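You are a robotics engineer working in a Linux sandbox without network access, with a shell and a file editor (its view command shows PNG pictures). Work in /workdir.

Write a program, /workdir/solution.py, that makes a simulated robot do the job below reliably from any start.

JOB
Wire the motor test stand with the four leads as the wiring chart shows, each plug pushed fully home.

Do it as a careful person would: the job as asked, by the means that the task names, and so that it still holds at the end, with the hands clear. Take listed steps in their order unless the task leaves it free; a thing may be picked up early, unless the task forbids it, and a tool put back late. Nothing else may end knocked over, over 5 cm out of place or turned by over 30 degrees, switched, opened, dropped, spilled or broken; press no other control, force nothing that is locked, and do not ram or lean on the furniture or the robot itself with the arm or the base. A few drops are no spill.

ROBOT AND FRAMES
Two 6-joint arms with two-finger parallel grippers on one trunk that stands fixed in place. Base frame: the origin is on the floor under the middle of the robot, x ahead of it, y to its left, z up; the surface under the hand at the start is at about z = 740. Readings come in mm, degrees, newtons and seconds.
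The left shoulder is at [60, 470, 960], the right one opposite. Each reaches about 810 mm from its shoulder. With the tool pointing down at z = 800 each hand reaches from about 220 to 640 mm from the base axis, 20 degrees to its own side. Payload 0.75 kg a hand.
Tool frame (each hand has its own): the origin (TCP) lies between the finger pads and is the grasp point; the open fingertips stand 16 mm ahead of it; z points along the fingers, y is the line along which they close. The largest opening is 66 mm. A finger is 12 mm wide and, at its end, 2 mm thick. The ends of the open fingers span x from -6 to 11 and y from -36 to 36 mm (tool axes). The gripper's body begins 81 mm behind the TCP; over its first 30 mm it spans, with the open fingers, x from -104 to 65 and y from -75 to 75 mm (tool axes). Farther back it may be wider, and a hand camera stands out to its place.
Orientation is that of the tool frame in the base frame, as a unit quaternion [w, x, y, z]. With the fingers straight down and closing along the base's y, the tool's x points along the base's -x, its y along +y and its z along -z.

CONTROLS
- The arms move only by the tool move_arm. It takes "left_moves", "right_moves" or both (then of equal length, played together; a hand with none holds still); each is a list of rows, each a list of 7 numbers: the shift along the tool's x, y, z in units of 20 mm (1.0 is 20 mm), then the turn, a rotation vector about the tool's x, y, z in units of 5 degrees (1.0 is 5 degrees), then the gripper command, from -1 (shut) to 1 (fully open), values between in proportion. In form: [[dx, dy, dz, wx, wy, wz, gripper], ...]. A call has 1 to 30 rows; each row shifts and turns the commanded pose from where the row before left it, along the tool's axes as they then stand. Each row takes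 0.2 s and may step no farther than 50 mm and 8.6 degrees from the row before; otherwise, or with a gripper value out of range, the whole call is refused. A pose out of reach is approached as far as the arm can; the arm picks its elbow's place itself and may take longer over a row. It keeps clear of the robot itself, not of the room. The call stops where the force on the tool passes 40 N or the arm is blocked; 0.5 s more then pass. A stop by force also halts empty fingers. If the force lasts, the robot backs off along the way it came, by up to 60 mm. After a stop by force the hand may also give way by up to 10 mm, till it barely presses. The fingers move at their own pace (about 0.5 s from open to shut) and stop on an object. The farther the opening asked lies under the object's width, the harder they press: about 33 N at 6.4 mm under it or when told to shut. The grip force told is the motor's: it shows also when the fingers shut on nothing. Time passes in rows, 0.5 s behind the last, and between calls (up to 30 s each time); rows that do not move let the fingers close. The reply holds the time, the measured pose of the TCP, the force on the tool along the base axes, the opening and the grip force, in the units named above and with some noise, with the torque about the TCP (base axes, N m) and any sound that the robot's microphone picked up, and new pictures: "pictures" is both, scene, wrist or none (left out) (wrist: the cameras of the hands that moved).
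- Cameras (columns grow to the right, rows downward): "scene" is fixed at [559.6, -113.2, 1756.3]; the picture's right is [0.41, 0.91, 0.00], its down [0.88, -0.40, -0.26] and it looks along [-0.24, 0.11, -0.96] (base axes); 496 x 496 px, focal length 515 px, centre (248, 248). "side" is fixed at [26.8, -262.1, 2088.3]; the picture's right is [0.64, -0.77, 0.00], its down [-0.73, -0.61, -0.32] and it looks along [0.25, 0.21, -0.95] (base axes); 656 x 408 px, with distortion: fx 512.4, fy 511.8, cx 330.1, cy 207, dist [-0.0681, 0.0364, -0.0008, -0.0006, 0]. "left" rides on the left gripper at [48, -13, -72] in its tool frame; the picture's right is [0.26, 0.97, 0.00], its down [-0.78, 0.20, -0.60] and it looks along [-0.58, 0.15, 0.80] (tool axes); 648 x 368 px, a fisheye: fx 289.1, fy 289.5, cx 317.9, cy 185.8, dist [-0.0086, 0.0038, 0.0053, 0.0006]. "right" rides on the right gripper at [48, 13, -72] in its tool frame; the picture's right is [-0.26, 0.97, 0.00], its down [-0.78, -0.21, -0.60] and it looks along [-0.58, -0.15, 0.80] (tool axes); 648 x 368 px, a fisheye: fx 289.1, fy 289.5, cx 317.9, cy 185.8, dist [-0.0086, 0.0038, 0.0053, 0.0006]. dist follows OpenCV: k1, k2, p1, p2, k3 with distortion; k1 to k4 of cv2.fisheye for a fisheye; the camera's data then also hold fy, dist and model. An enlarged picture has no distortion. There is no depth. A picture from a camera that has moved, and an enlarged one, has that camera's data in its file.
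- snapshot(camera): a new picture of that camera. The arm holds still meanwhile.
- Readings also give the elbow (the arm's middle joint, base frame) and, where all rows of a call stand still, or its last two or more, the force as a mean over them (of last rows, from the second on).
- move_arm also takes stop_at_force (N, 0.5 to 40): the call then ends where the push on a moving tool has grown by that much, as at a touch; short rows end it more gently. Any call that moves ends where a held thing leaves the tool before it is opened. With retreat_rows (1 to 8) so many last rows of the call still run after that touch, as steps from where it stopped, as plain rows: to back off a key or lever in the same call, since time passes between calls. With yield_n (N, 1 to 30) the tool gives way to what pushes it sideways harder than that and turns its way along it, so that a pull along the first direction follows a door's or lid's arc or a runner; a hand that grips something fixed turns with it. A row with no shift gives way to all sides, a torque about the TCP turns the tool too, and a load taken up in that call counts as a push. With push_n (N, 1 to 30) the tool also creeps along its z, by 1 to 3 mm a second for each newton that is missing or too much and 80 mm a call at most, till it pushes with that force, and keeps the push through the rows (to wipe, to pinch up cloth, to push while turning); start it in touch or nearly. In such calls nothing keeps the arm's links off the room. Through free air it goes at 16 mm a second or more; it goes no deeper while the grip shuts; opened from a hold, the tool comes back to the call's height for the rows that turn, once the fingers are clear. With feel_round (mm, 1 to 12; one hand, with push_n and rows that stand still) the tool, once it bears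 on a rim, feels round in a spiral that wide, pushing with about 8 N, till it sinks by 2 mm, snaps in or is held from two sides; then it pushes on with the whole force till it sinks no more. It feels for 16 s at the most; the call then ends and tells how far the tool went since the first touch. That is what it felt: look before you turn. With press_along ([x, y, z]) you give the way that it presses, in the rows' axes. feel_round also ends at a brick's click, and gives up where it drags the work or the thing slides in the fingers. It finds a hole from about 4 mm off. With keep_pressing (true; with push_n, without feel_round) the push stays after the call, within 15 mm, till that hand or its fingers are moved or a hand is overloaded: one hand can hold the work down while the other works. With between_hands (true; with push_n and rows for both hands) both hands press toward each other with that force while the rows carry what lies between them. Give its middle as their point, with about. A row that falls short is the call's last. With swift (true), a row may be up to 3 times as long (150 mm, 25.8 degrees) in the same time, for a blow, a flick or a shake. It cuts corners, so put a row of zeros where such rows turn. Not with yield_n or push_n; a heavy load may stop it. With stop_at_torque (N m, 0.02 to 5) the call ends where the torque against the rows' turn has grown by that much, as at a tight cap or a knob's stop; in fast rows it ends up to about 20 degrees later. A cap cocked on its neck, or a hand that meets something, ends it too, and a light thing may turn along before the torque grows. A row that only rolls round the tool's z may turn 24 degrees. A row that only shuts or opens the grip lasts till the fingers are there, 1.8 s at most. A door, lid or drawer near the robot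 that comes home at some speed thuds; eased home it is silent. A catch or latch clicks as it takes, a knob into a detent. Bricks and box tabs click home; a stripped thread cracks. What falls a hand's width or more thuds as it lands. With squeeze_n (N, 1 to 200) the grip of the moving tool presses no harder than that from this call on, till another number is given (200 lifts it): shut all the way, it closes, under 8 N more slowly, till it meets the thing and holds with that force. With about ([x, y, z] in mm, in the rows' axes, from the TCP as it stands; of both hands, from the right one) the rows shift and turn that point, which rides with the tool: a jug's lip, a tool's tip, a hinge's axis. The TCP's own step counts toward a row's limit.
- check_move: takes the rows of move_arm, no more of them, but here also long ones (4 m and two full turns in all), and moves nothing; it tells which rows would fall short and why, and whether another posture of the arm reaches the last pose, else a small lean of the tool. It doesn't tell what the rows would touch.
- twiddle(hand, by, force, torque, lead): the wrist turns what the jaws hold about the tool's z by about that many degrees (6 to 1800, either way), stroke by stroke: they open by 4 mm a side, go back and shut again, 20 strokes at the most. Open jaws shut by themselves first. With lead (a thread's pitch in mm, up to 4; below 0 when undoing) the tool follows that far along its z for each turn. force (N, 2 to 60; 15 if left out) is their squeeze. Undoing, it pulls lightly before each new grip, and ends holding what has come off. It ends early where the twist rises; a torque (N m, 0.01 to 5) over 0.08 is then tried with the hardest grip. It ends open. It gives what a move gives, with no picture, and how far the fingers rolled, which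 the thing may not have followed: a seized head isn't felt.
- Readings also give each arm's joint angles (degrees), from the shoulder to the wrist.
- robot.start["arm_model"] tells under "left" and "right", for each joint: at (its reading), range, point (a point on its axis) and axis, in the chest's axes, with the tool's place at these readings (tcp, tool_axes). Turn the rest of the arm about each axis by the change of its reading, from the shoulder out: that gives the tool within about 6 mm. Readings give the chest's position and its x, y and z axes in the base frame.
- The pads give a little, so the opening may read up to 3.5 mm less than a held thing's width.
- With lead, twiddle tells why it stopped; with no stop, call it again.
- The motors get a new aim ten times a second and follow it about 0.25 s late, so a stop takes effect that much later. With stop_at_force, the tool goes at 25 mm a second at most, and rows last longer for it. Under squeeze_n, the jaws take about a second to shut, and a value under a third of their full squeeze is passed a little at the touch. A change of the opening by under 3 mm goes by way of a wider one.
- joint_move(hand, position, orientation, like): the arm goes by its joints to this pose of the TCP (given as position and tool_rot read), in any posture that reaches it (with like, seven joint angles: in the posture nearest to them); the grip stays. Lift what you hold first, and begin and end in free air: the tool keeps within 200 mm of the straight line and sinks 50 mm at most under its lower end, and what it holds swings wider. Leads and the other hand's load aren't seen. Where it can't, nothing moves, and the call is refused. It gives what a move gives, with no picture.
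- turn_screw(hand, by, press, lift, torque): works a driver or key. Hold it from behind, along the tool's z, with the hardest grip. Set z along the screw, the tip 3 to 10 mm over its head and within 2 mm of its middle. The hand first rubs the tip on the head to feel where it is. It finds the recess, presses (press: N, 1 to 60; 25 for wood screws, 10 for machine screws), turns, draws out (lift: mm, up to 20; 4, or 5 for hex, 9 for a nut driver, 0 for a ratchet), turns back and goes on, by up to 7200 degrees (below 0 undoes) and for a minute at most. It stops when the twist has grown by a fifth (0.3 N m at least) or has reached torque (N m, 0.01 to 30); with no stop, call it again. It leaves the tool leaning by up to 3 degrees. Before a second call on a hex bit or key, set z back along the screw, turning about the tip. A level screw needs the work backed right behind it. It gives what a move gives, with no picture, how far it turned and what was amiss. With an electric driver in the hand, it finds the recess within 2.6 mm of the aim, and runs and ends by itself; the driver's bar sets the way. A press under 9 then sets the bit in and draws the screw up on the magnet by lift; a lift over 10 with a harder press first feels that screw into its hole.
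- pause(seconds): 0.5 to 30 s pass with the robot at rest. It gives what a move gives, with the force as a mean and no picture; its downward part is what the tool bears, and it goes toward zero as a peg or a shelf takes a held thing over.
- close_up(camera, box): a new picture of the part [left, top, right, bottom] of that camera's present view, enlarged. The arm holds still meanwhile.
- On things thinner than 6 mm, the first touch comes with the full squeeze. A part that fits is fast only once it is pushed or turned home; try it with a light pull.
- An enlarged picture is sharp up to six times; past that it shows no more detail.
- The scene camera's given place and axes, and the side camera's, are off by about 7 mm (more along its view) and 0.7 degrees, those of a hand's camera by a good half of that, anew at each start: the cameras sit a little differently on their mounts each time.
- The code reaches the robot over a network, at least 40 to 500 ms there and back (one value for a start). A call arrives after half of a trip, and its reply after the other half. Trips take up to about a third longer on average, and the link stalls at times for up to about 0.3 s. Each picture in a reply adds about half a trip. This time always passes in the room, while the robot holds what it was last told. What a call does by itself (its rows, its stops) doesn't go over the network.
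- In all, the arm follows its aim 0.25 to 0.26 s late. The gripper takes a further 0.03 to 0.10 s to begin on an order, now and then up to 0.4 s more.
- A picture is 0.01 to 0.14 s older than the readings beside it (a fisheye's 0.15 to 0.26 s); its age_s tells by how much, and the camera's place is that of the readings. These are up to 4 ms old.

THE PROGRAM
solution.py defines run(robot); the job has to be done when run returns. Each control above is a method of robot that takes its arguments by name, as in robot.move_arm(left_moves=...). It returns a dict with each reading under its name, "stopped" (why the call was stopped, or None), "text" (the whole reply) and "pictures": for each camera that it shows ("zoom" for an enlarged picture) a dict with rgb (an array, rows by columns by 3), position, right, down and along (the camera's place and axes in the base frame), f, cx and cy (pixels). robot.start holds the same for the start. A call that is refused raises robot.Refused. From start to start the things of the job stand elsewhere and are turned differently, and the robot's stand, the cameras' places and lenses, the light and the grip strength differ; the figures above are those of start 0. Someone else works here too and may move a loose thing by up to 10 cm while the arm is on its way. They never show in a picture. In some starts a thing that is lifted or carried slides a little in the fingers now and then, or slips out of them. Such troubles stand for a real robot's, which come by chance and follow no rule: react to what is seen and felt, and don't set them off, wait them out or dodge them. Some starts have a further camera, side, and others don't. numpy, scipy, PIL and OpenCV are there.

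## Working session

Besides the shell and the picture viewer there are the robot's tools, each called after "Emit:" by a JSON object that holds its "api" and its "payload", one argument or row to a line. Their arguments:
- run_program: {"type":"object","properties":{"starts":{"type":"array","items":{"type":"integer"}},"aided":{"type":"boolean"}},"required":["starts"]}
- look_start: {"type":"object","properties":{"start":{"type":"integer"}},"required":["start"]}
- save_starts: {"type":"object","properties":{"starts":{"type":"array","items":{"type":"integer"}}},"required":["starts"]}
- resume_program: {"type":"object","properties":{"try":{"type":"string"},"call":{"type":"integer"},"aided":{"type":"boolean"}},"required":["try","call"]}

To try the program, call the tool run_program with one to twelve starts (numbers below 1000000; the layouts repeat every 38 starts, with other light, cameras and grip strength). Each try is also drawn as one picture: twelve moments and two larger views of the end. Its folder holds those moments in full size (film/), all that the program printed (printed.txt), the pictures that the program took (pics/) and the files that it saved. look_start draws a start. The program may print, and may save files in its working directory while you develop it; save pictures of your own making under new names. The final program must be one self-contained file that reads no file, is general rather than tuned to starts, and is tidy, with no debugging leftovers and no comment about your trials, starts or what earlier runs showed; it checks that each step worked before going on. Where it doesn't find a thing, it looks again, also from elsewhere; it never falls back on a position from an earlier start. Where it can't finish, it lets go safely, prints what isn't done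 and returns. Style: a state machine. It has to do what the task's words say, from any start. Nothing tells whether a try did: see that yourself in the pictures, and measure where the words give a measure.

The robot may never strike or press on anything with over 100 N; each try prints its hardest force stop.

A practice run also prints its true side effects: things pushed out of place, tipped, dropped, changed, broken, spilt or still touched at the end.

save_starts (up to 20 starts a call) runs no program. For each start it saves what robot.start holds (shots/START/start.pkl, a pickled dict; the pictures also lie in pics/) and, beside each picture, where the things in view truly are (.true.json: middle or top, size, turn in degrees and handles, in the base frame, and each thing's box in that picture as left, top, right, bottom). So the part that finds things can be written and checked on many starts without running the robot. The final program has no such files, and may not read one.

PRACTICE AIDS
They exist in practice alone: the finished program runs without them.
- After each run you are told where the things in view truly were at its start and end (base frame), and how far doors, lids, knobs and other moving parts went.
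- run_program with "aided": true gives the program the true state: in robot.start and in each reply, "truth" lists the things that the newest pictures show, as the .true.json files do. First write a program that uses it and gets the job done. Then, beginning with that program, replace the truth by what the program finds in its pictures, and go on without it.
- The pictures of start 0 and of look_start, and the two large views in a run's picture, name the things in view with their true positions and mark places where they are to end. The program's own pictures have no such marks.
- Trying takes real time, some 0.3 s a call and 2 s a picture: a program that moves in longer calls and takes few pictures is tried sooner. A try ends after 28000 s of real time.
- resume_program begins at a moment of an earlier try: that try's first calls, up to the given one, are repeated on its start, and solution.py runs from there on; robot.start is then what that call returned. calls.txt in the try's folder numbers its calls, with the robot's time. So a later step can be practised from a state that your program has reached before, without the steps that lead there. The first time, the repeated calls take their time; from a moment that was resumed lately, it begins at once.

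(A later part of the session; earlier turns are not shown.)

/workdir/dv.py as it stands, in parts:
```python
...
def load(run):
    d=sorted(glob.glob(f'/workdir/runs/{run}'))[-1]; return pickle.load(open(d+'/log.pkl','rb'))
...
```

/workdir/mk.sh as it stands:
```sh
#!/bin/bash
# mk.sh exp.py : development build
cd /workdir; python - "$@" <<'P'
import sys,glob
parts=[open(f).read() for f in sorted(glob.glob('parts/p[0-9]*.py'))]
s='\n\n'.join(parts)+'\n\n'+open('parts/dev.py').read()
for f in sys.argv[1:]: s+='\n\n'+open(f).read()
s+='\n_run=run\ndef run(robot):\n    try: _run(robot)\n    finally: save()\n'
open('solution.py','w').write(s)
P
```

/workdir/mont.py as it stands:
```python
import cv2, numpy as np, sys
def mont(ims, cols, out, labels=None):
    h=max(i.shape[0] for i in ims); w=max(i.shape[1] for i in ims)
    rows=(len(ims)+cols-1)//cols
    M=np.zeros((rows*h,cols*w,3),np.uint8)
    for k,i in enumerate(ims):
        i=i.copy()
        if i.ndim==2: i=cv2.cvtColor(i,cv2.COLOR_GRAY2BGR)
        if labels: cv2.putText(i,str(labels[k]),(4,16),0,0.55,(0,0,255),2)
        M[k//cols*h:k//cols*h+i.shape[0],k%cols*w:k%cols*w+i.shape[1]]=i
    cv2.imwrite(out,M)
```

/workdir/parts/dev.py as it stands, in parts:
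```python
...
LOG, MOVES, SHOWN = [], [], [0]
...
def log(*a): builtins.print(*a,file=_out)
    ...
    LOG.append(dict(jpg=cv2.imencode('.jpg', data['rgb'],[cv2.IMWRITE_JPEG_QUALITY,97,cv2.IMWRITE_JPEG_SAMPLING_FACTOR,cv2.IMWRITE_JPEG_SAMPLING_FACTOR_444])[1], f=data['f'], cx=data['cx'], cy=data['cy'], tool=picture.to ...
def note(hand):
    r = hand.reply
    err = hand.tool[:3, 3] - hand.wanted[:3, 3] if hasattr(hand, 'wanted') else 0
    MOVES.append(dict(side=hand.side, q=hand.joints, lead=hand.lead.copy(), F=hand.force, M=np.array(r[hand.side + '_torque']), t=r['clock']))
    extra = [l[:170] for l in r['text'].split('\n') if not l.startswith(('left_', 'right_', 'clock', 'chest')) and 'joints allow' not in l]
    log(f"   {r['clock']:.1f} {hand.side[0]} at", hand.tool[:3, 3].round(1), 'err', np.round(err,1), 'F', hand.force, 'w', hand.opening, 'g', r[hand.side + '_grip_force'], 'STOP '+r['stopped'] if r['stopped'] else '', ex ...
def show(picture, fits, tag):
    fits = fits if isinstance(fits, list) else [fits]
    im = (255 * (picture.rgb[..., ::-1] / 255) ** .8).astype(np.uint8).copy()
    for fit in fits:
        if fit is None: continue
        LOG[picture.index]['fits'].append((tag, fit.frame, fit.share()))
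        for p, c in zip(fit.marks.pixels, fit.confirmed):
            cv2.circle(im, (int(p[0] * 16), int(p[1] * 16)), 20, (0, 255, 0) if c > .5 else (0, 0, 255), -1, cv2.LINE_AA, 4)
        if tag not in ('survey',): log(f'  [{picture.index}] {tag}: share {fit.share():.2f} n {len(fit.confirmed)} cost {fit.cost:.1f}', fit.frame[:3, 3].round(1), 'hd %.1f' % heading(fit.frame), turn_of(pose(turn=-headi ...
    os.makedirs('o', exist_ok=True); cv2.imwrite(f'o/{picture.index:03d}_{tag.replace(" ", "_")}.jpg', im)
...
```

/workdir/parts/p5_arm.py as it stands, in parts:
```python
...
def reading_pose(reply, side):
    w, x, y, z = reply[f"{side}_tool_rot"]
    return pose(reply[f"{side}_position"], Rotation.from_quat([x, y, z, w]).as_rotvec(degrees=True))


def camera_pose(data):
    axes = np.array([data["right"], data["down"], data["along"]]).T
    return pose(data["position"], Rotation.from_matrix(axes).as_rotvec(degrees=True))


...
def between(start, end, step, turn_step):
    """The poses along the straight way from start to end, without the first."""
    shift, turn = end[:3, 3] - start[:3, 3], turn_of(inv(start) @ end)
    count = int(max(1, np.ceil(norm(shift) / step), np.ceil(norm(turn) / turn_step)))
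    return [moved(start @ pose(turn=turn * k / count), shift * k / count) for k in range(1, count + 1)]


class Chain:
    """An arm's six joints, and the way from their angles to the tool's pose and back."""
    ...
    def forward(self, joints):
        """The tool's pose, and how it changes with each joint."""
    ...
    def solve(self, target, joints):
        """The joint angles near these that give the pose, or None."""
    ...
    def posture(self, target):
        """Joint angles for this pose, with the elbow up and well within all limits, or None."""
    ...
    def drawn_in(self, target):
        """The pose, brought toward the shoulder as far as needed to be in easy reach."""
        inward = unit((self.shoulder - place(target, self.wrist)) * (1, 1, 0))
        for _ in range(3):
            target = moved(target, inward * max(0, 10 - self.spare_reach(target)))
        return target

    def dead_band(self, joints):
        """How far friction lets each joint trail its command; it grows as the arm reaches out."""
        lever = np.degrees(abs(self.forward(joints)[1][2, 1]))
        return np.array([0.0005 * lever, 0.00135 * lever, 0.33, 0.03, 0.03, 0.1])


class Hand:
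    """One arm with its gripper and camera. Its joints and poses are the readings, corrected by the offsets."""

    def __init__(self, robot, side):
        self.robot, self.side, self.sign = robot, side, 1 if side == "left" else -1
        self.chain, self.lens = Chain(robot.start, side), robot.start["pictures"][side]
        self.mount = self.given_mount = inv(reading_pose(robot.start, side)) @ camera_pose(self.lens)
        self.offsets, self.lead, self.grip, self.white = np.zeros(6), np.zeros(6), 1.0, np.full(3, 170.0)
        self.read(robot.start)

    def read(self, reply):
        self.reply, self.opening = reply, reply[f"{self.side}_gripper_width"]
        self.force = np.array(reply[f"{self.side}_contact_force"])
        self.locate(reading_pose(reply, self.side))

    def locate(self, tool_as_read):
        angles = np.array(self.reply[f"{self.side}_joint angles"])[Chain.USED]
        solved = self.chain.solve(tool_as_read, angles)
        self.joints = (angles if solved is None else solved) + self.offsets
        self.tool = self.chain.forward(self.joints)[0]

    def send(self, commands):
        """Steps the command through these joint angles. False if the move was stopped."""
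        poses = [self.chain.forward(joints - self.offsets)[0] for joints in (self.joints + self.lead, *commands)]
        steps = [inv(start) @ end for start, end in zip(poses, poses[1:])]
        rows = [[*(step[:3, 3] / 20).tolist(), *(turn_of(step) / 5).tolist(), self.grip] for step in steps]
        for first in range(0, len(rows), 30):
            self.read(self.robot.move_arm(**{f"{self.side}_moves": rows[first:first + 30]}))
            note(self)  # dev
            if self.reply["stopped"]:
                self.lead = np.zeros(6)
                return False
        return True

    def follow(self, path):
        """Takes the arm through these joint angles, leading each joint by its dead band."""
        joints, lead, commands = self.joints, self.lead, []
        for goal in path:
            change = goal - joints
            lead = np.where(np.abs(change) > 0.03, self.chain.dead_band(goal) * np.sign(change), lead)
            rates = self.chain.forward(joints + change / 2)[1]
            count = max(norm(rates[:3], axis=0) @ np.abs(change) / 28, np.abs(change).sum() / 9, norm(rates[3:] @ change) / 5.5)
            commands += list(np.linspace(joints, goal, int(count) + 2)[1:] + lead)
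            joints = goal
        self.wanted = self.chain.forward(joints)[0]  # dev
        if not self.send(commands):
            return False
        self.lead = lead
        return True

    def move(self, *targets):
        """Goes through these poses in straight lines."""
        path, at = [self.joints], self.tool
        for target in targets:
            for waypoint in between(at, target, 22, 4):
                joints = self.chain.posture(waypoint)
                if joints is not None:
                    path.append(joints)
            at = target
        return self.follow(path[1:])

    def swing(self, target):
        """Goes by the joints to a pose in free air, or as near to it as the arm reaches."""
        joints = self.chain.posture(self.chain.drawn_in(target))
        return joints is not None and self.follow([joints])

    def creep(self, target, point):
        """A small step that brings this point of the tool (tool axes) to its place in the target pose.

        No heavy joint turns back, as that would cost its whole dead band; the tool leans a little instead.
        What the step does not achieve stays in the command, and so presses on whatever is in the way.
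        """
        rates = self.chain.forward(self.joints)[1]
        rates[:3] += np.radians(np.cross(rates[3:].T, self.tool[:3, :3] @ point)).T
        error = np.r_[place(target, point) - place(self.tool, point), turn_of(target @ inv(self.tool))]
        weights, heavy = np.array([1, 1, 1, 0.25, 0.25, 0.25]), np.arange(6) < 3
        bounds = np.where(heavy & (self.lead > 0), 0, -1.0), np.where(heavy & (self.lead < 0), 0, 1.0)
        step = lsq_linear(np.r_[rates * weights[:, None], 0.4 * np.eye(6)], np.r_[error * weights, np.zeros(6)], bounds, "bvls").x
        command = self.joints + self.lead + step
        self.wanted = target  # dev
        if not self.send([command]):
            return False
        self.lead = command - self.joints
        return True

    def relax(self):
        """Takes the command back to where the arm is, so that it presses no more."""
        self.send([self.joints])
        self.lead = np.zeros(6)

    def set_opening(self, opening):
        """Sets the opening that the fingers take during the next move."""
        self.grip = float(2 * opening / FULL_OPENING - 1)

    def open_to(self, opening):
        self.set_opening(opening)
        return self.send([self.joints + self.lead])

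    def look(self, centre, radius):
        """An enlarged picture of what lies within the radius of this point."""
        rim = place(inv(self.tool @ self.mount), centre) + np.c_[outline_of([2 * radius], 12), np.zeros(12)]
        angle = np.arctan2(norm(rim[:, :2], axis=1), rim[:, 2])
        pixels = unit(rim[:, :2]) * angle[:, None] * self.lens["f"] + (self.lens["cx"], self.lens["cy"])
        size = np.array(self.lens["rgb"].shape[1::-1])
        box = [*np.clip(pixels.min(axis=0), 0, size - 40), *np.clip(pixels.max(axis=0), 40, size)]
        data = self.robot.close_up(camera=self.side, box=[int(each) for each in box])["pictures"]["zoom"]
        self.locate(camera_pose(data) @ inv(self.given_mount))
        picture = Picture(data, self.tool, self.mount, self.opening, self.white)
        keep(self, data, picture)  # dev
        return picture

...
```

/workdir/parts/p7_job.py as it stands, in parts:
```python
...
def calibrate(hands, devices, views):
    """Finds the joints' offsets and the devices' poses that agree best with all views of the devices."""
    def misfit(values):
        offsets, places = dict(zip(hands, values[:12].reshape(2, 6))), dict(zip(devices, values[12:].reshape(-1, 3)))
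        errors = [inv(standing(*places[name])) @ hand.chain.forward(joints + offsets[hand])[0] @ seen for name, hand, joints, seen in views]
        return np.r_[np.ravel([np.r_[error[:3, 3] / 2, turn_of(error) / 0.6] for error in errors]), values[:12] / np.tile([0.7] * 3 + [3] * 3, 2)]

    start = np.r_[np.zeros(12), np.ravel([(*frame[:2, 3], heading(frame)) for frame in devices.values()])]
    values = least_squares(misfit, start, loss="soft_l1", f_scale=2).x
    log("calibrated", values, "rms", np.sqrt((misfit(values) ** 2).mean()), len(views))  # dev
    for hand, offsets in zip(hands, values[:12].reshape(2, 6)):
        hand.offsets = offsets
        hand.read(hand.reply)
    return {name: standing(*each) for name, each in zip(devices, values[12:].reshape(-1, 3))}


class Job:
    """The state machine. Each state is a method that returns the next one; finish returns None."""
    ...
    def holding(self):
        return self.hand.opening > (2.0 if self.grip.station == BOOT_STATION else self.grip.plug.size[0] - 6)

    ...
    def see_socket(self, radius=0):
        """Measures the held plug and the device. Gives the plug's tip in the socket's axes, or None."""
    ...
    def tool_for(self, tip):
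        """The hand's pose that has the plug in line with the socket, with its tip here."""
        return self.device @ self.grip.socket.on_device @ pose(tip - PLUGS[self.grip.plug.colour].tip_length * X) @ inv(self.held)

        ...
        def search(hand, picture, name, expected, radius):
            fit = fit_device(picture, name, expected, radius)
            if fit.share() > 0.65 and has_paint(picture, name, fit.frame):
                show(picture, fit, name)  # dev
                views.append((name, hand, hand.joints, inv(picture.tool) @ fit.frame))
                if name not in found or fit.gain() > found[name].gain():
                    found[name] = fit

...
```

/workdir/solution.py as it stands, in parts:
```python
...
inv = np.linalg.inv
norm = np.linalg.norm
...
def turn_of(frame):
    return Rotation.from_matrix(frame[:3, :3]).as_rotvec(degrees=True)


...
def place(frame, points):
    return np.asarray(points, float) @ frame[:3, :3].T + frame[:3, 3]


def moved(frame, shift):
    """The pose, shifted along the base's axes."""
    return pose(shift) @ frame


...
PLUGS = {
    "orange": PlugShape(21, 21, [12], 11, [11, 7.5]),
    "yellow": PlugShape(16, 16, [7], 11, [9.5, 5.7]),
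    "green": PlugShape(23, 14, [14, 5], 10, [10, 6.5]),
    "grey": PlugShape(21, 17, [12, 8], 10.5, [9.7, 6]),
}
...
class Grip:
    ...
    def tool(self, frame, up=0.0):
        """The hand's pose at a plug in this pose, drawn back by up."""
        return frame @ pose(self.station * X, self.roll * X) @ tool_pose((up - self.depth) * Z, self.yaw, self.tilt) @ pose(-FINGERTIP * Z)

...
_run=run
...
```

View /workdir/runs/020_start0/film.png

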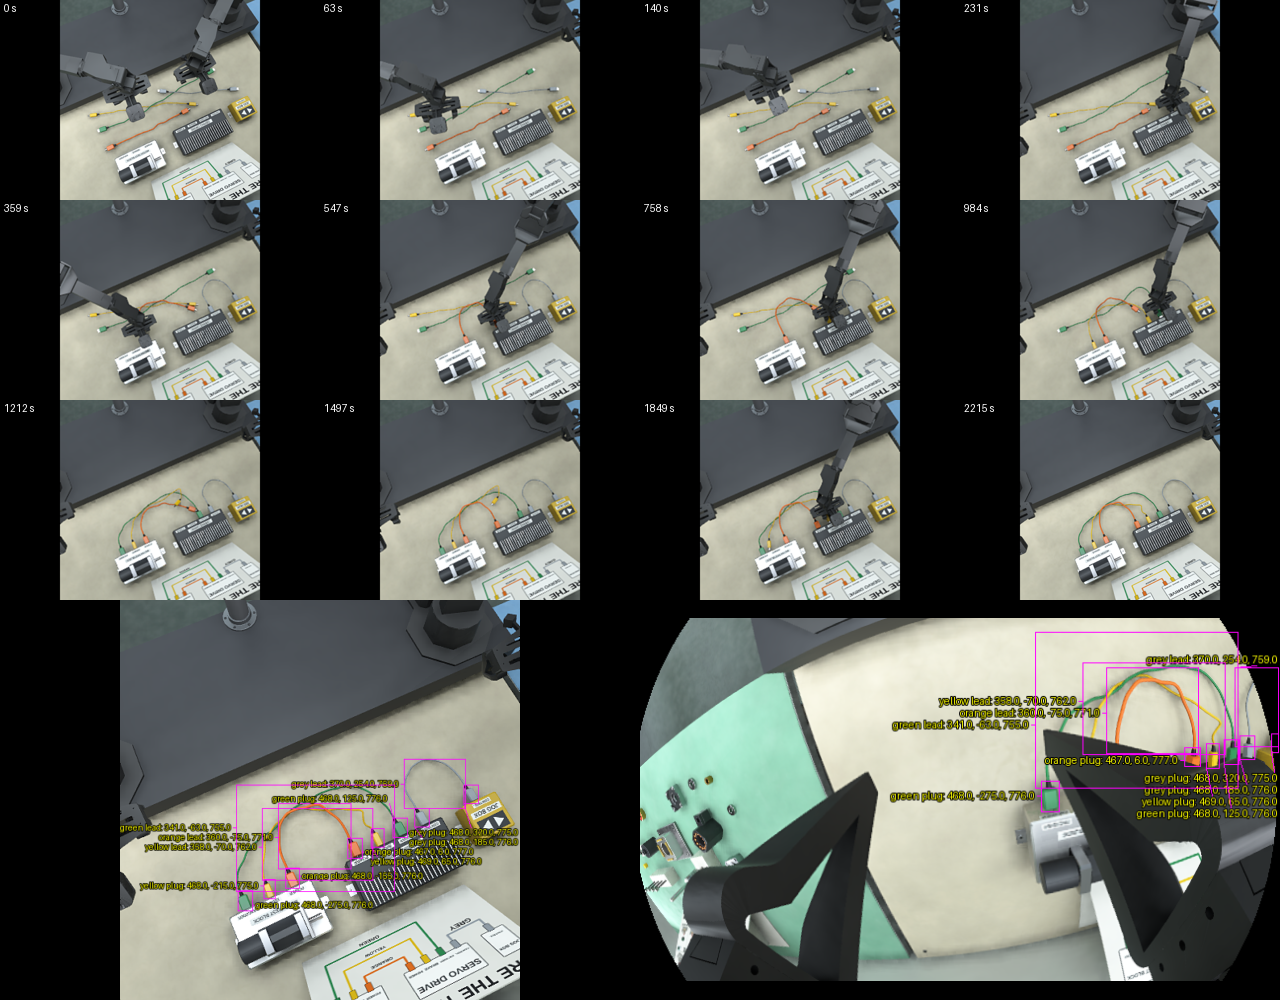

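```bash
cd /workdir; cp -r parts parts_old2; python - <<'E'
s=open('parts/p5_arm.py').read()
a=s.index('class Hand:'); b=s.index('    def set_opening')
s=s[:a]+'''class Hand:
    """One arm with its gripper and camera. Its joints and poses are the readings, corrected by the offsets."""

    STIFFNESS = np.radians([70, 265, 220, 35, 60, 10])
    """Newton metres for each degree that a joint's command leads it."""

    def __init__(self, robot, side):
        self.robot, self.side, self.sign = robot, side, 1 if side == "left" else -1
        self.chain, self.lens = Chain(robot.start, side), robot.start["pictures"][side]
        self.mount = self.given_mount = inv(reading_pose(robot.start, side)) @ camera_pose(self.lens)
        self.offsets, self.friction_lead, self.grip, self.white = np.zeros(6), np.zeros(6), 1.0, np.full(3, 170.0)
        self.read(robot.start)
        self.command = self.joints

    def correct(self, offsets):
        self.command, self.offsets = self.command + offsets - self.offsets, offsets
        self.read(self.reply)

    def read(self, reply):
        self.reply, self.opening = reply, reply[f"{self.side}_gripper_width"]
        self.force = np.array(reply[f"{self.side}_contact_force"])
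        self.locate(reading_pose(reply, self.side))

    def locate(self, tool_as_read):
        angles = np.array(self.reply[f"{self.side}_joint angles"])[Chain.USED]
        solved = self.chain.solve(tool_as_read, angles)
        self.joints = (angles if solved is None else solved) + self.offsets
        self.tool = self.chain.forward(self.joints)[0]

    def send(self, commands):
        """Steps the command through these joint angles. False if the move was stopped."""
        poses = [self.chain.forward(joints - self.offsets)[0] for joints in (self.command, *commands)]
        poses = poses[:1] + [each for start, end in zip(poses, poses[1:]) for each in between(start, end, 48, 8.3)]
        steps = [inv(start) @ end for start, end in zip(poses, poses[1:])]
        rows = [[*(step[:3, 3] / 20).tolist(), *(turn_of(step) / 5).tolist(), self.grip] for step in steps]
        self.command = commands[-1]
        for first in range(0, len(rows), 30):
            self.read(self.robot.move_arm(**{f"{self.side}_moves": rows[first:first + 30]}))
            note(self, len(rows))  # dev
            if self.reply["stopped"]:
                self.command, self.friction_lead = self.joints, np.zeros(6)
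                return False
        return True

    def follow(self, path):
        """Takes the arm through these joint angles, leading each joint by its sag and its dead band."""
        joints, sag, commands = self.joints, self.command - self.joints - self.friction_lead, []
        for goal in path:
            change = goal - joints
            self.friction_lead = np.where(np.abs(change) > 0.03, self.chain.dead_band(goal) * np.sign(change), self.friction_lead)
            rates = self.chain.forward(joints + change / 2)[1]
            count = max(norm(rates[:3] @ change) / 40, norm(rates[3:] @ change) / 7, np.abs(change).max() / 8)
            commands += list(np.linspace(joints, goal, int(count) + 2)[1:] + self.friction_lead + sag)
            joints = goal
        self.wanted = self.chain.forward(joints)[0]  # dev
        return bool(commands) and self.send(commands)

    def move(self, *targets):
        """Goes through these poses in straight lines."""
        waypoints = [each for start, end in zip((self.tool, *targets), targets) for each in between(start, end, 24, 6)]
        return self.follow([joints for joints in map(self.chain.posture, waypoints) if joints is not None])

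    def swing(self, target):
        """Goes by the joints to a pose in free air, or as near to it as the arm reaches."""
        joints = self.chain.posture(self.chain.drawn_in(target))
        return joints is not None and self.follow([joints])

    def press(self, target, lead, force, point):
        """Aims at a pose nearby, and presses with this force at this point.

        The joints differ in stiffness, so each one's command leads by what its share of the force
        needs, on top of the lead that it had in free air.
        """
        joints, rates = self.chain.solve(target, self.joints), self.chain.forward(self.joints)[1]
        if joints is None:
            return False
        torques = (np.degrees(rates[:3].T @ force) + rates[3:].T @ np.cross(point - self.tool[:3, 3], force)) / 1000
        self.wanted = target  # dev
        command = joints + lead + torques / self.STIFFNESS
        return self.send([(self.command + command) / 2, command, command, command])

'''+s[b:]
s=s.replace("return self.send([self.joints + self.lead])","return self.send([self.command])")
s=s.replace('''        data = self.robot.close_up(camera=self.side, box=[int(each) for each in box])["pictures"]["zoom"]
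''','''        reply = self.robot.close_up(camera=self.side, box=[int(each) for each in box])
        data = reply["pictures"]["zoom"]
        "heard" in reply["text"] and log("NOTE in close_up", reply["text"][-80:].replace("\\n", " "))  # dev
''')
open('parts/p5_arm.py','w').write(s)

s=open('parts/p7_job.py').read()
s=s.replace("""        hand.offsets = offsets
        hand.read(hand.reply)
""","""        hand.correct(offsets)
""")
open('parts/p7_job.py','w').write(s)

s=open('parts/dev.py').read()
a=s.index('def note(hand):'); b=s.index('def show(')
s=s[:a]+'''CAP=[900]
class Cap(BaseException): pass
def note(hand, n):
    r = hand.reply
    err = hand.tool[:3, 3] - hand.wanted[:3, 3] if hasattr(hand, 'wanted') else 0
    MOVES.append(dict(side=hand.side, q=hand.joints, cmd=hand.command.copy(), F=hand.force, M=np.array(r[hand.side + '_torque']), t=r['clock'], text=r['text'], tag=getattr(hand,'tag',None)))
    extra = [l[:170] for l in r['text'].split('\\n') if not l.startswith(('left_', 'right_', 'clock', 'chest', 'stop')) and 'joints allow' not in l]
    log(f"   {r['clock']:.1f} {hand.side[0]} at", hand.tool[:3, 3].round(1), n, 'err', np.round(err,1), 'F', hand.force, 'w', hand.opening, 'g', r[hand.side + '_grip_force'], 'STOP '+r['stopped'][:90] if r['stopped'] else '', extra or '')
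    if r['clock'] > CAP[0]: raise Cap
'''+s[b:]
open('parts/dev.py','w').write(s)
s=open('mk.sh').read()
s=s.replace("try: _run(robot)\\n    finally","try: _run(robot)\\n    except Cap: print(\"capped\")\\n    finally")
open('mk.sh','w').write(s)
E
cat > e5.py <<'E'
CAP[0]=480
N=[0]
def push(self):
    hand, length = self.hand, PLUGS[self.grip.plug.colour].tip_length
    tip = self.see_socket()
    if tip is None: return self.lay_down
    hand.move(self.tool_for(-1.0 * X))
    tip = self.see_socket()
    lead = hand.command - hand.joints
    log('LEAD', lead, 'q', hand.joints)
    def go(F, tag, delta=1.0):
        tip=self.tip()
        t=self.tool_for(np.array([min(tip[0] + delta, length + 0.5), 0, 0]))
        log('PRESS',F); hand.tag=tag
        ok=hand.press(t, lead, F * self.device[:3, 0], place(hand.tool @ self.held, length * X))
        tip=self.see_socket(); log('   dlead',hand.command-hand.joints-lead)
        return ok, self.tip()
    N[0]+=1
    for F in (0, 2, 4, 6, 8, 10, 12, 15, 18):
        ok,tip=go(F,'ladder')
        if not ok or (F>=6 and tip[0]<0.8): break
    if tip[0]>length-2 and N[0] in (1,3):
        ok,tip=go(6,'base')
        base=hand.command.copy()
        for j,d in enumerate([3,.9,.9,3,2,4]):
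            for sg in (1,-1):
                hand.tag=f'id{N[0]}'; c=base+sg*d*np.eye(6)[j]; hand.send([c]*5)
    ok,tip=go(0,'off',0); hand.tag=None
    if tip[0] > length - 3: return self.release
    self.misses += 1
    hand.move(moved(hand.tool, -(self.tip()[0] + 26) * self.device[:3, 0]))
    return self.align if self.misses < 3 and self.holding() else self.lay_down
Job.push=push
Hand.relax=lambda self:None
def inspect(self,socket,_i=Job.inspect):
    global HOME_DEPTH
    HOME_DEPTH=-5
    _i(self,socket)
Job.inspect=inspect
E
./mk.sh e5.py; sed -i 's/hand.open_to(grip.opening)\n        self.rise()/X/' parts/p7_job.py; python -m pyflakes solution.py 2>/dev/null | head; grep -n "\.lead\b" solution.py
```

```text
(no output)
```

Emit:
{"api": "run_program", "payload": {
  "starts": [6,9,2,7]
}}

```text
start 6: the program ran to its end; ended at 481 s after 443 calls; force stops 1, the hardest at 40 N; side effects: ts encoder lead a is still touched; picture: runs/021_start6/film.png
truly, at the start (base frame, mm): orange lead middle [396.0, -78.0, 745.0]; orange plug middle [419.0, 123.0, 750.0], turned -7.0 degrees; orange plug middle [369.0, -280.0, 750.0], turned 173.0 degrees; grey lead middle [428.0, 231.0, 744.0]; grey plug middle [407.0, 412.0, 748.0], turned 6.0 degrees; grey plug middle [446.0, 49.0, 748.0], turned -174.0 degrees; yellow lead middle [286.0, 5.0, 743.0]; yellow plug middle [308.0, 257.0, 748.0], turned -5.0 degrees; yellow plug middle [261.0, -247.0, 748.0], turned 175.0 degrees; green lead middle [332.0, 98.0, 743.0]; green plug middle [329.0, 410.0, 747.0], turned 0.0 degrees; green plug middle [331.0, -215.0, 747.0], turned -180.0 degrees; wiring chart middle [727.0, 78.0, 873.0], turned -89.0 degrees
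truly, at the end (base frame, mm): orange lead middle [362.0, -76.0, 763.0]; orange plug middle [469.0, 5.0, 776.0], turned -90.0 degrees; orange plug middle [469.0, -155.0, 776.0], turned -90.0 degrees; grey lead middle [371.0, 250.0, 759.0]; grey plug middle [468.0, 320.0, 776.0], turned -90.0 degrees; grey plug middle [468.0, 185.0, 776.0], turned -90.0 degrees; yellow lead middle [351.0, -75.0, 756.0]; yellow plug middle [469.0, 65.0, 776.0], turned -90.0 degrees; yellow plug middle [469.0, -215.0, 776.0], turned -90.0 degrees; green lead middle [336.0, -73.0, 754.0]; green plug middle [464.0, 125.0, 776.0], turned -90.0 degrees; green plug middle [468.0, -275.0, 776.0], turned -90.0 degrees; wiring chart middle [727.0, 78.0, 873.0], turned -89.0 degrees
capped

start 9: the program ran to its end; ended at 481 s after 348 calls; force stops 2, the hardest at 40 N; side effects: none; picture: runs/021_start9/film.png
truly, at the start (base frame, mm): orange lead middle [433.0, -62.0, 745.0]; orange plug middle [455.0, 140.0, 750.0], turned -8.0 degrees; orange plug middle [428.0, -265.0, 750.0], turned -177.0 degrees; grey lead middle [362.0, 140.0, 744.0]; grey plug middle [340.0, 321.0, 748.0], turned 10.0 degrees; grey plug middle [368.0, -42.0, 748.0], turned -179.0 degrees; yellow lead middle [330.0, -37.0, 743.0]; yellow plug middle [310.0, 213.0, 748.0], turned 11.0 degrees; yellow plug middle [317.0, -289.0, 748.0], turned 176.0 degrees; green lead middle [398.0, -81.0, 743.0]; green plug middle [410.0, 231.0, 747.0], turned -2.0 degrees; green plug middle [384.0, -393.0, 747.0], turned 177.0 degrees
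truly, at the end (base frame, mm): orange lead middle [412.0, -25.0, 763.0]; orange plug middle [519.0, 55.0, 776.0], turned -90.0 degrees; orange plug middle [519.0, -105.0, 776.0], turned -90.0 degrees; grey lead middle [366.0, 141.0, 744.0]; grey plug middle [340.0, 321.0, 748.0], turned 9.0 degrees; grey plug middle [377.0, -40.0, 749.0], turned -179.0 degrees; yellow lead middle [401.0, -24.0, 756.0]; yellow plug middle [519.0, 115.0, 776.0], turned -90.0 degrees; yellow plug middle [518.0, -165.0, 775.0], turned -89.0 degrees; green lead middle [405.0, -50.0, 754.0]; green plug middle [518.0, 175.0, 776.0], turned -90.0 degrees; green plug middle [519.0, -225.0, 776.0], turned -90.0 degrees; wiring chart middle [778.0, 140.0, 873.0], turned -89.0 degrees
capped

start 2: the program ran to its end; ended at 481 s after 454 calls; force stops 4, the hardest at 40 N; side effects: none; picture: runs/021_start2/film.png
truly, at the start (base frame, mm): orange lead middle [434.0, -102.0, 745.0]; orange plug middle [450.0, 100.0, 750.0], turned -5.0 degrees; orange plug middle [414.0, -304.0, 750.0], turned 175.0 degrees; grey lead middle [371.0, 249.0, 744.0]; grey plug middle [334.0, 427.0, 748.0], turned 11.0 degrees; grey plug middle [407.0, 70.0, 748.0], turned -168.0 degrees; yellow lead middle [327.0, -116.0, 743.0]; yellow plug middle [282.0, 133.0, 748.0], turned 10.0 degrees; yellow plug middle [369.0, -366.0, 748.0], turned -170.0 degrees; green lead middle [264.0, -101.0, 743.0]; green plug middle [249.0, 211.0, 747.0], turned 2.0 degrees; green plug middle [274.0, -413.0, 747.0], turned -178.0 degrees; wiring chart middle [723.0, 41.0, 873.0], turned -91.0 degrees
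truly, at the end (base frame, mm): orange lead middle [362.0, -75.0, 762.0]; orange plug middle [469.0, 5.0, 776.0], turned -90.0 degrees; orange plug middle [469.0, -155.0, 776.0], turned -90.0 degrees; grey lead middle [370.0, 254.0, 762.0]; grey plug middle [468.0, 320.0, 776.0], turned -90.0 degrees; grey plug middle [468.0, 185.0, 775.0], turned -90.0 degrees; yellow lead middle [351.0, -74.0, 756.0]; yellow plug middle [469.0, 65.0, 776.0], turned -90.0 degrees; yellow plug middle [469.0, -215.0, 776.0], turned -90.0 degrees; green lead middle [337.0, -73.0, 755.0]; green plug middle [468.0, 125.0, 776.0], turned -90.0 degrees; green plug middle [469.0, -275.0, 776.0], turned -90.0 degrees; wiring chart middle [723.0, 41.0, 873.0], turned -91.0 degrees
capped

start 7: the program ran to its end; ended at 483 s after 443 calls; force stops 3, the hardest at 40 N; side effects: ts encoder lead a is still touched; picture: runs/021_start7/film.png
truly, at the start (base frame, mm): orange lead middle [416.0, -147.0, 745.0]; orange plug middle [423.0, 56.0, 750.0], turned -3.0 degrees; orange plug middle [405.0, -350.0, 750.0], turned 178.0 degrees; grey lead middle [388.0, 97.0, 744.0]; grey plug middle [397.0, 279.0, 748.0], turned -3.0 degrees; grey plug middle [376.0, -85.0, 748.0], turned 177.0 degrees; yellow lead middle [441.0, -124.0, 743.0]; yellow plug middle [437.0, 129.0, 748.0], turned 0.0 degrees; yellow plug middle [441.0, -377.0, 748.0], turned -180.0 degrees; green lead middle [257.0, -71.0, 743.0]; green plug middle [248.0, 241.0, 747.0], turned 1.0 degrees; green plug middle [262.0, -383.0, 747.0], turned -179.0 degrees
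truly, at the end (base frame, mm): orange lead middle [412.0, -74.0, 760.0]; orange plug middle [519.0, 5.0, 776.0], turned -91.0 degrees; orange plug middle [519.0, -155.0, 776.0], turned -90.0 degrees; grey lead middle [420.0, 254.0, 761.0]; grey plug middle [518.0, 320.0, 776.0], turned -90.0 degrees; grey plug middle [518.0, 185.0, 775.0], turned -90.0 degrees; yellow lead middle [401.0, -76.0, 756.0]; yellow plug middle [519.0, 65.0, 776.0], turned -90.0 degrees; yellow plug middle [519.0, -215.0, 776.0], turned -90.0 degrees; green lead middle [367.0, -80.0, 763.0]; green plug middle [463.0, 128.0, 811.0], turned -89.0 degrees; green plug middle [519.0, -275.0, 776.0], turned -90.0 degrees; wiring chart middle [780.0, -8.0, 873.0], turned -88.0 degrees
capped
```

```bash
cd /workdir; cat > lad.py <<'E'
import sys,re,glob
for d in sorted(glob.glob(f'runs/{sys.argv[1]}')):
    print('=====',d); st=''; F=''; snd=''; last=None
    for l in open(d+'/log.txt'):
        if l.startswith('  PLAN'): plan=l[7:75]
        if l.startswith('STATE'):
            st=l.split()[1]
            if st=='push': print('---',re.sub(' +',' ',plan)); F='a'
        if 'inspect' in l:
            m=re.match(r'  \[(\d+)\] inspect (\w+) (\S+) (\S+):.* hd (.*)',l)
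            if m[1]!=last: print('    inspect',m[3],m[5])
            last=m[1]
        if st!='push': continue
        if l.startswith('PRESS'): F=l.split()[1]
        if 'STOP' in l: snd+=' STOP'
        if 'heard' in l: snd+=' '+re.search(r"heard: (\w*)",l)[1]
        m=re.match(r'   \d.* F (\[.*?\])',l)
        if m: f=m[1]
        if l.startswith('REL'):
            v=[float(x) for x in re.findall(r'-?\d+\.\d*',l)]
            print(f'  {F:>2} tip {v[0]:5.1f} {v[1]:4.1f} {v[2]:4.1f} turn {v[3]:4.1f} {v[4]:4.1f} {v[5]:4.1f} inhand {v[10]:4.1f}',re.sub(' +',' ',f),snd); snd=''
E
python lad.py 021_start9
```

```text
===== runs/021_start9
--- orange [464. 128. 749.] -> servo 0 left direct st -17 op 35 dep 6.8 Traceback (most recent call last):
  File "/workdir/lad.py", line 21, in <module>
    print(f'  {F:>2} tip {v[0]:5.1f} {v[1]:4.1f} {v[2]:4.1f} turn {v[3]:4.1f} {v[4]:4.1f} {v[5]:4.1f} inhand {v[10]:4.1f}',re.sub(' +',' ',f),snd); snd=''
                                                                                                                                           ^
NameError: name 'f' is not defined. Did you mean: 'F'?
```

```bash
cd /workdir; cat > t8.py <<'E'
exec(open('dv.py').read())
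start=pickle.load(open('shots/0/start.pkl','rb'))
chains={s:Chain(start,s) for s in ('left','right')}
def tau(m):
    J=chains[m['side']].forward(m['q'])[1]
    return np.degrees(J[:3].T@m['F'])/1000+J[3:].T@m['M']
for k in (2,6,7,9):
    L,M=load(f'021_start{k}'); del L
    for tag in ('id1','id3'):
        S=[m for m in M if m['tag']==tag]
        if len(S)<12: continue
        A=np.array([m['cmd']-m['q'] for m in S]);B=np.array([tau(m) for m in S]); A-=A.mean(0);B-=B.mean(0)
        K=(A*B).sum(0)/(A*A).sum(0)
        print(k,tag,S[0]['side'],S[0]['q'].round(),'K',np.degrees(-K).round(0),'res',(B-A*K).std(0).round(2),'lead sd',A.std(0))
        if k==6 and tag=='id1':
            for a,b in zip(A,B): print(a,b)
            print(S[0]['text'])
E
python t8.py
```

```text
2 id1 left [ 38.  36.  94. -14.  40.  48.] K [ 78. 161. 352.  47.  29.  35.] res [0.27 1.78 1.47 0.22 1.23 0.16] lead sd [1.21 0.38 0.35 0.45 0.63 0.24]
6 id1 left [ 22.  25. 114. -12.  28.  33.] K [ 76. 145. 233.  35.  22.  18.] res [0.29 1.12 0.84 0.3  0.78 0.16] lead sd [1.19 0.37 0.38 0.41 0.75 0.55]
[ 2.78  0.16 -0.32  0.91  0.38 -0.6 ] [-4.11  1.14  1.88 -0.74  1.    0.09]
[-2.96  0.1  -0.28  0.13  0.48 -0.16] [ 3.64 -0.24  0.55  0.45  0.06 -0.34]
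[ 0.06  0.94 -0.19 -0.05  0.37  0.13] [ 0.28 -3.11 -0.43 -0.08  0.5  -0.05]
[ 0.04 -0.82 -0.2  -0.04  0.34  0.11] [ 0.13  1.61 -0.15  0.08 -0.55  0.02]
[ 0.12  0.1   0.65 -0.31  0.45  0.52] [ 0.28 -1.45 -4.   -0.17 -1.71 -0.01]
[ 0.03 -0.   -0.86 -0.14 -0.07  0.21] [ 0.11  1.93  3.64  0.2   1.42 -0.02]
[ 0.52  0.07  0.1   0.45 -0.16  0.28] [-0.84  0.24  0.88 -0.44  0.38 -0.19]
[-0.51 -0.11  0.17 -0.82 -0.54 -0.38] [0.49 0.54 0.54 0.62 0.18 0.37]
[-0.15 -0.12  0.42  0.26  1.11 -0.13] [-0.25  1.76 -1.17 -0.14 -1.09 -0.05]
[ 0.05 -0.08  0.13 -0.15 -2.08  0.24] [ 0.24 -1.59 -0.61  0.01  0.41  0.  ]
[-0.03 -0.13  0.19 -0.28 -0.1   1.02] [ 0.16 -0.66 -0.78 -0.31 -0.37 -0.31]
[ 0.05 -0.12  0.17  0.03 -0.18 -1.25] [-0.13 -0.18 -0.34  0.52 -0.23  0.48]
clock: 110.4
left_position: [459.7, 321.8, 787.0]
left_tool_rot: [0.128, -0.042, 0.991, -0.016]
left_contact_force: [-12.9, 11.0, 3.0]
left_mean force: [-12.5, 10.68, 3.12]
left_torque: [-0.08, -0.15, 0.11]
left_gripper_width: 19.4
left_grip_force: 33.3
left_joint angles: [22.4, 25.0, 0.0, 114.0, -9.7, 27.2, 35.4]
left_elbow: [227.1, 401.0, 1207.1]
right_position: [302.9, -372.8, 1074.6]
right_tool_rot: [-0.133, -0.01, 0.991, 0.004]
right_contact_force: [-1.7, 0.2, 0.1]
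right_mean force: [-0.96, -0.55, 0.0]
right_torque: [-0.04, -0.07, 0.06]
right_gripper_width: 66.0
right_grip_force: 0.2
right_joint angles: [18.0, -9.1, 0.0, 98.8, 5.1, 104.8, 17.5]
right_elbow: [71.0, -467.0, 1266.0]
left joints allow a turn about the tool's z of: [210.0, -140.0]
chest position: [-0.1, 0.0, 960.0]
chest axes: [[1.0, 0.0, 0.0001], [0.0, 1.0, -0.0001], [-0.0001, 0.0001, 1.0]]
6 id3 left [ 53.  58.  50. -17.  61.  60.] K [ 74. 173. 448.  37.  -0.  25.] res [0.81 2.86 2.16 0.32 2.15 0.1 ] lead sd [1.18 0.37 0.36 0.57 0.74 0.39]
7 id1 left [ 38.  38.  92. -32.  33.  63.] K [ 73. 157. 297.  28.  30.  14.] res [0.52 1.37 0.79 0.31 0.85 0.15] lead sd [1.22 0.38 0.35 0.46 0.67 0.46]
7 id3 right [ 39.  43.  80. -19.  42.  51.] K [ 83.  79. 234.  35.  14.  23.] res [0.58 1.92 1.98 0.27 1.27 0.11] lead sd [1.2  0.37 0.35 0.51 0.69 0.49]
9 id1 left [ 47.  59.  49. -17.  59.  53.] K [ 75.  30. 324.  47.  46.  24.] res [0.93 2.69 3.04 0.2  2.49 0.07] lead sd [1.19 0.4  0.36 0.5  0.8  0.35]
9 id3 right [ 37.  42.  82. -16.  41.  45.] K [ 77. 150. 256.  42.  16.  28.] res [0.23 1.48 1.41 0.22 1.13 0.09] lead sd [1.17 0.38 0.4  0.46 0.61 0.24]
```

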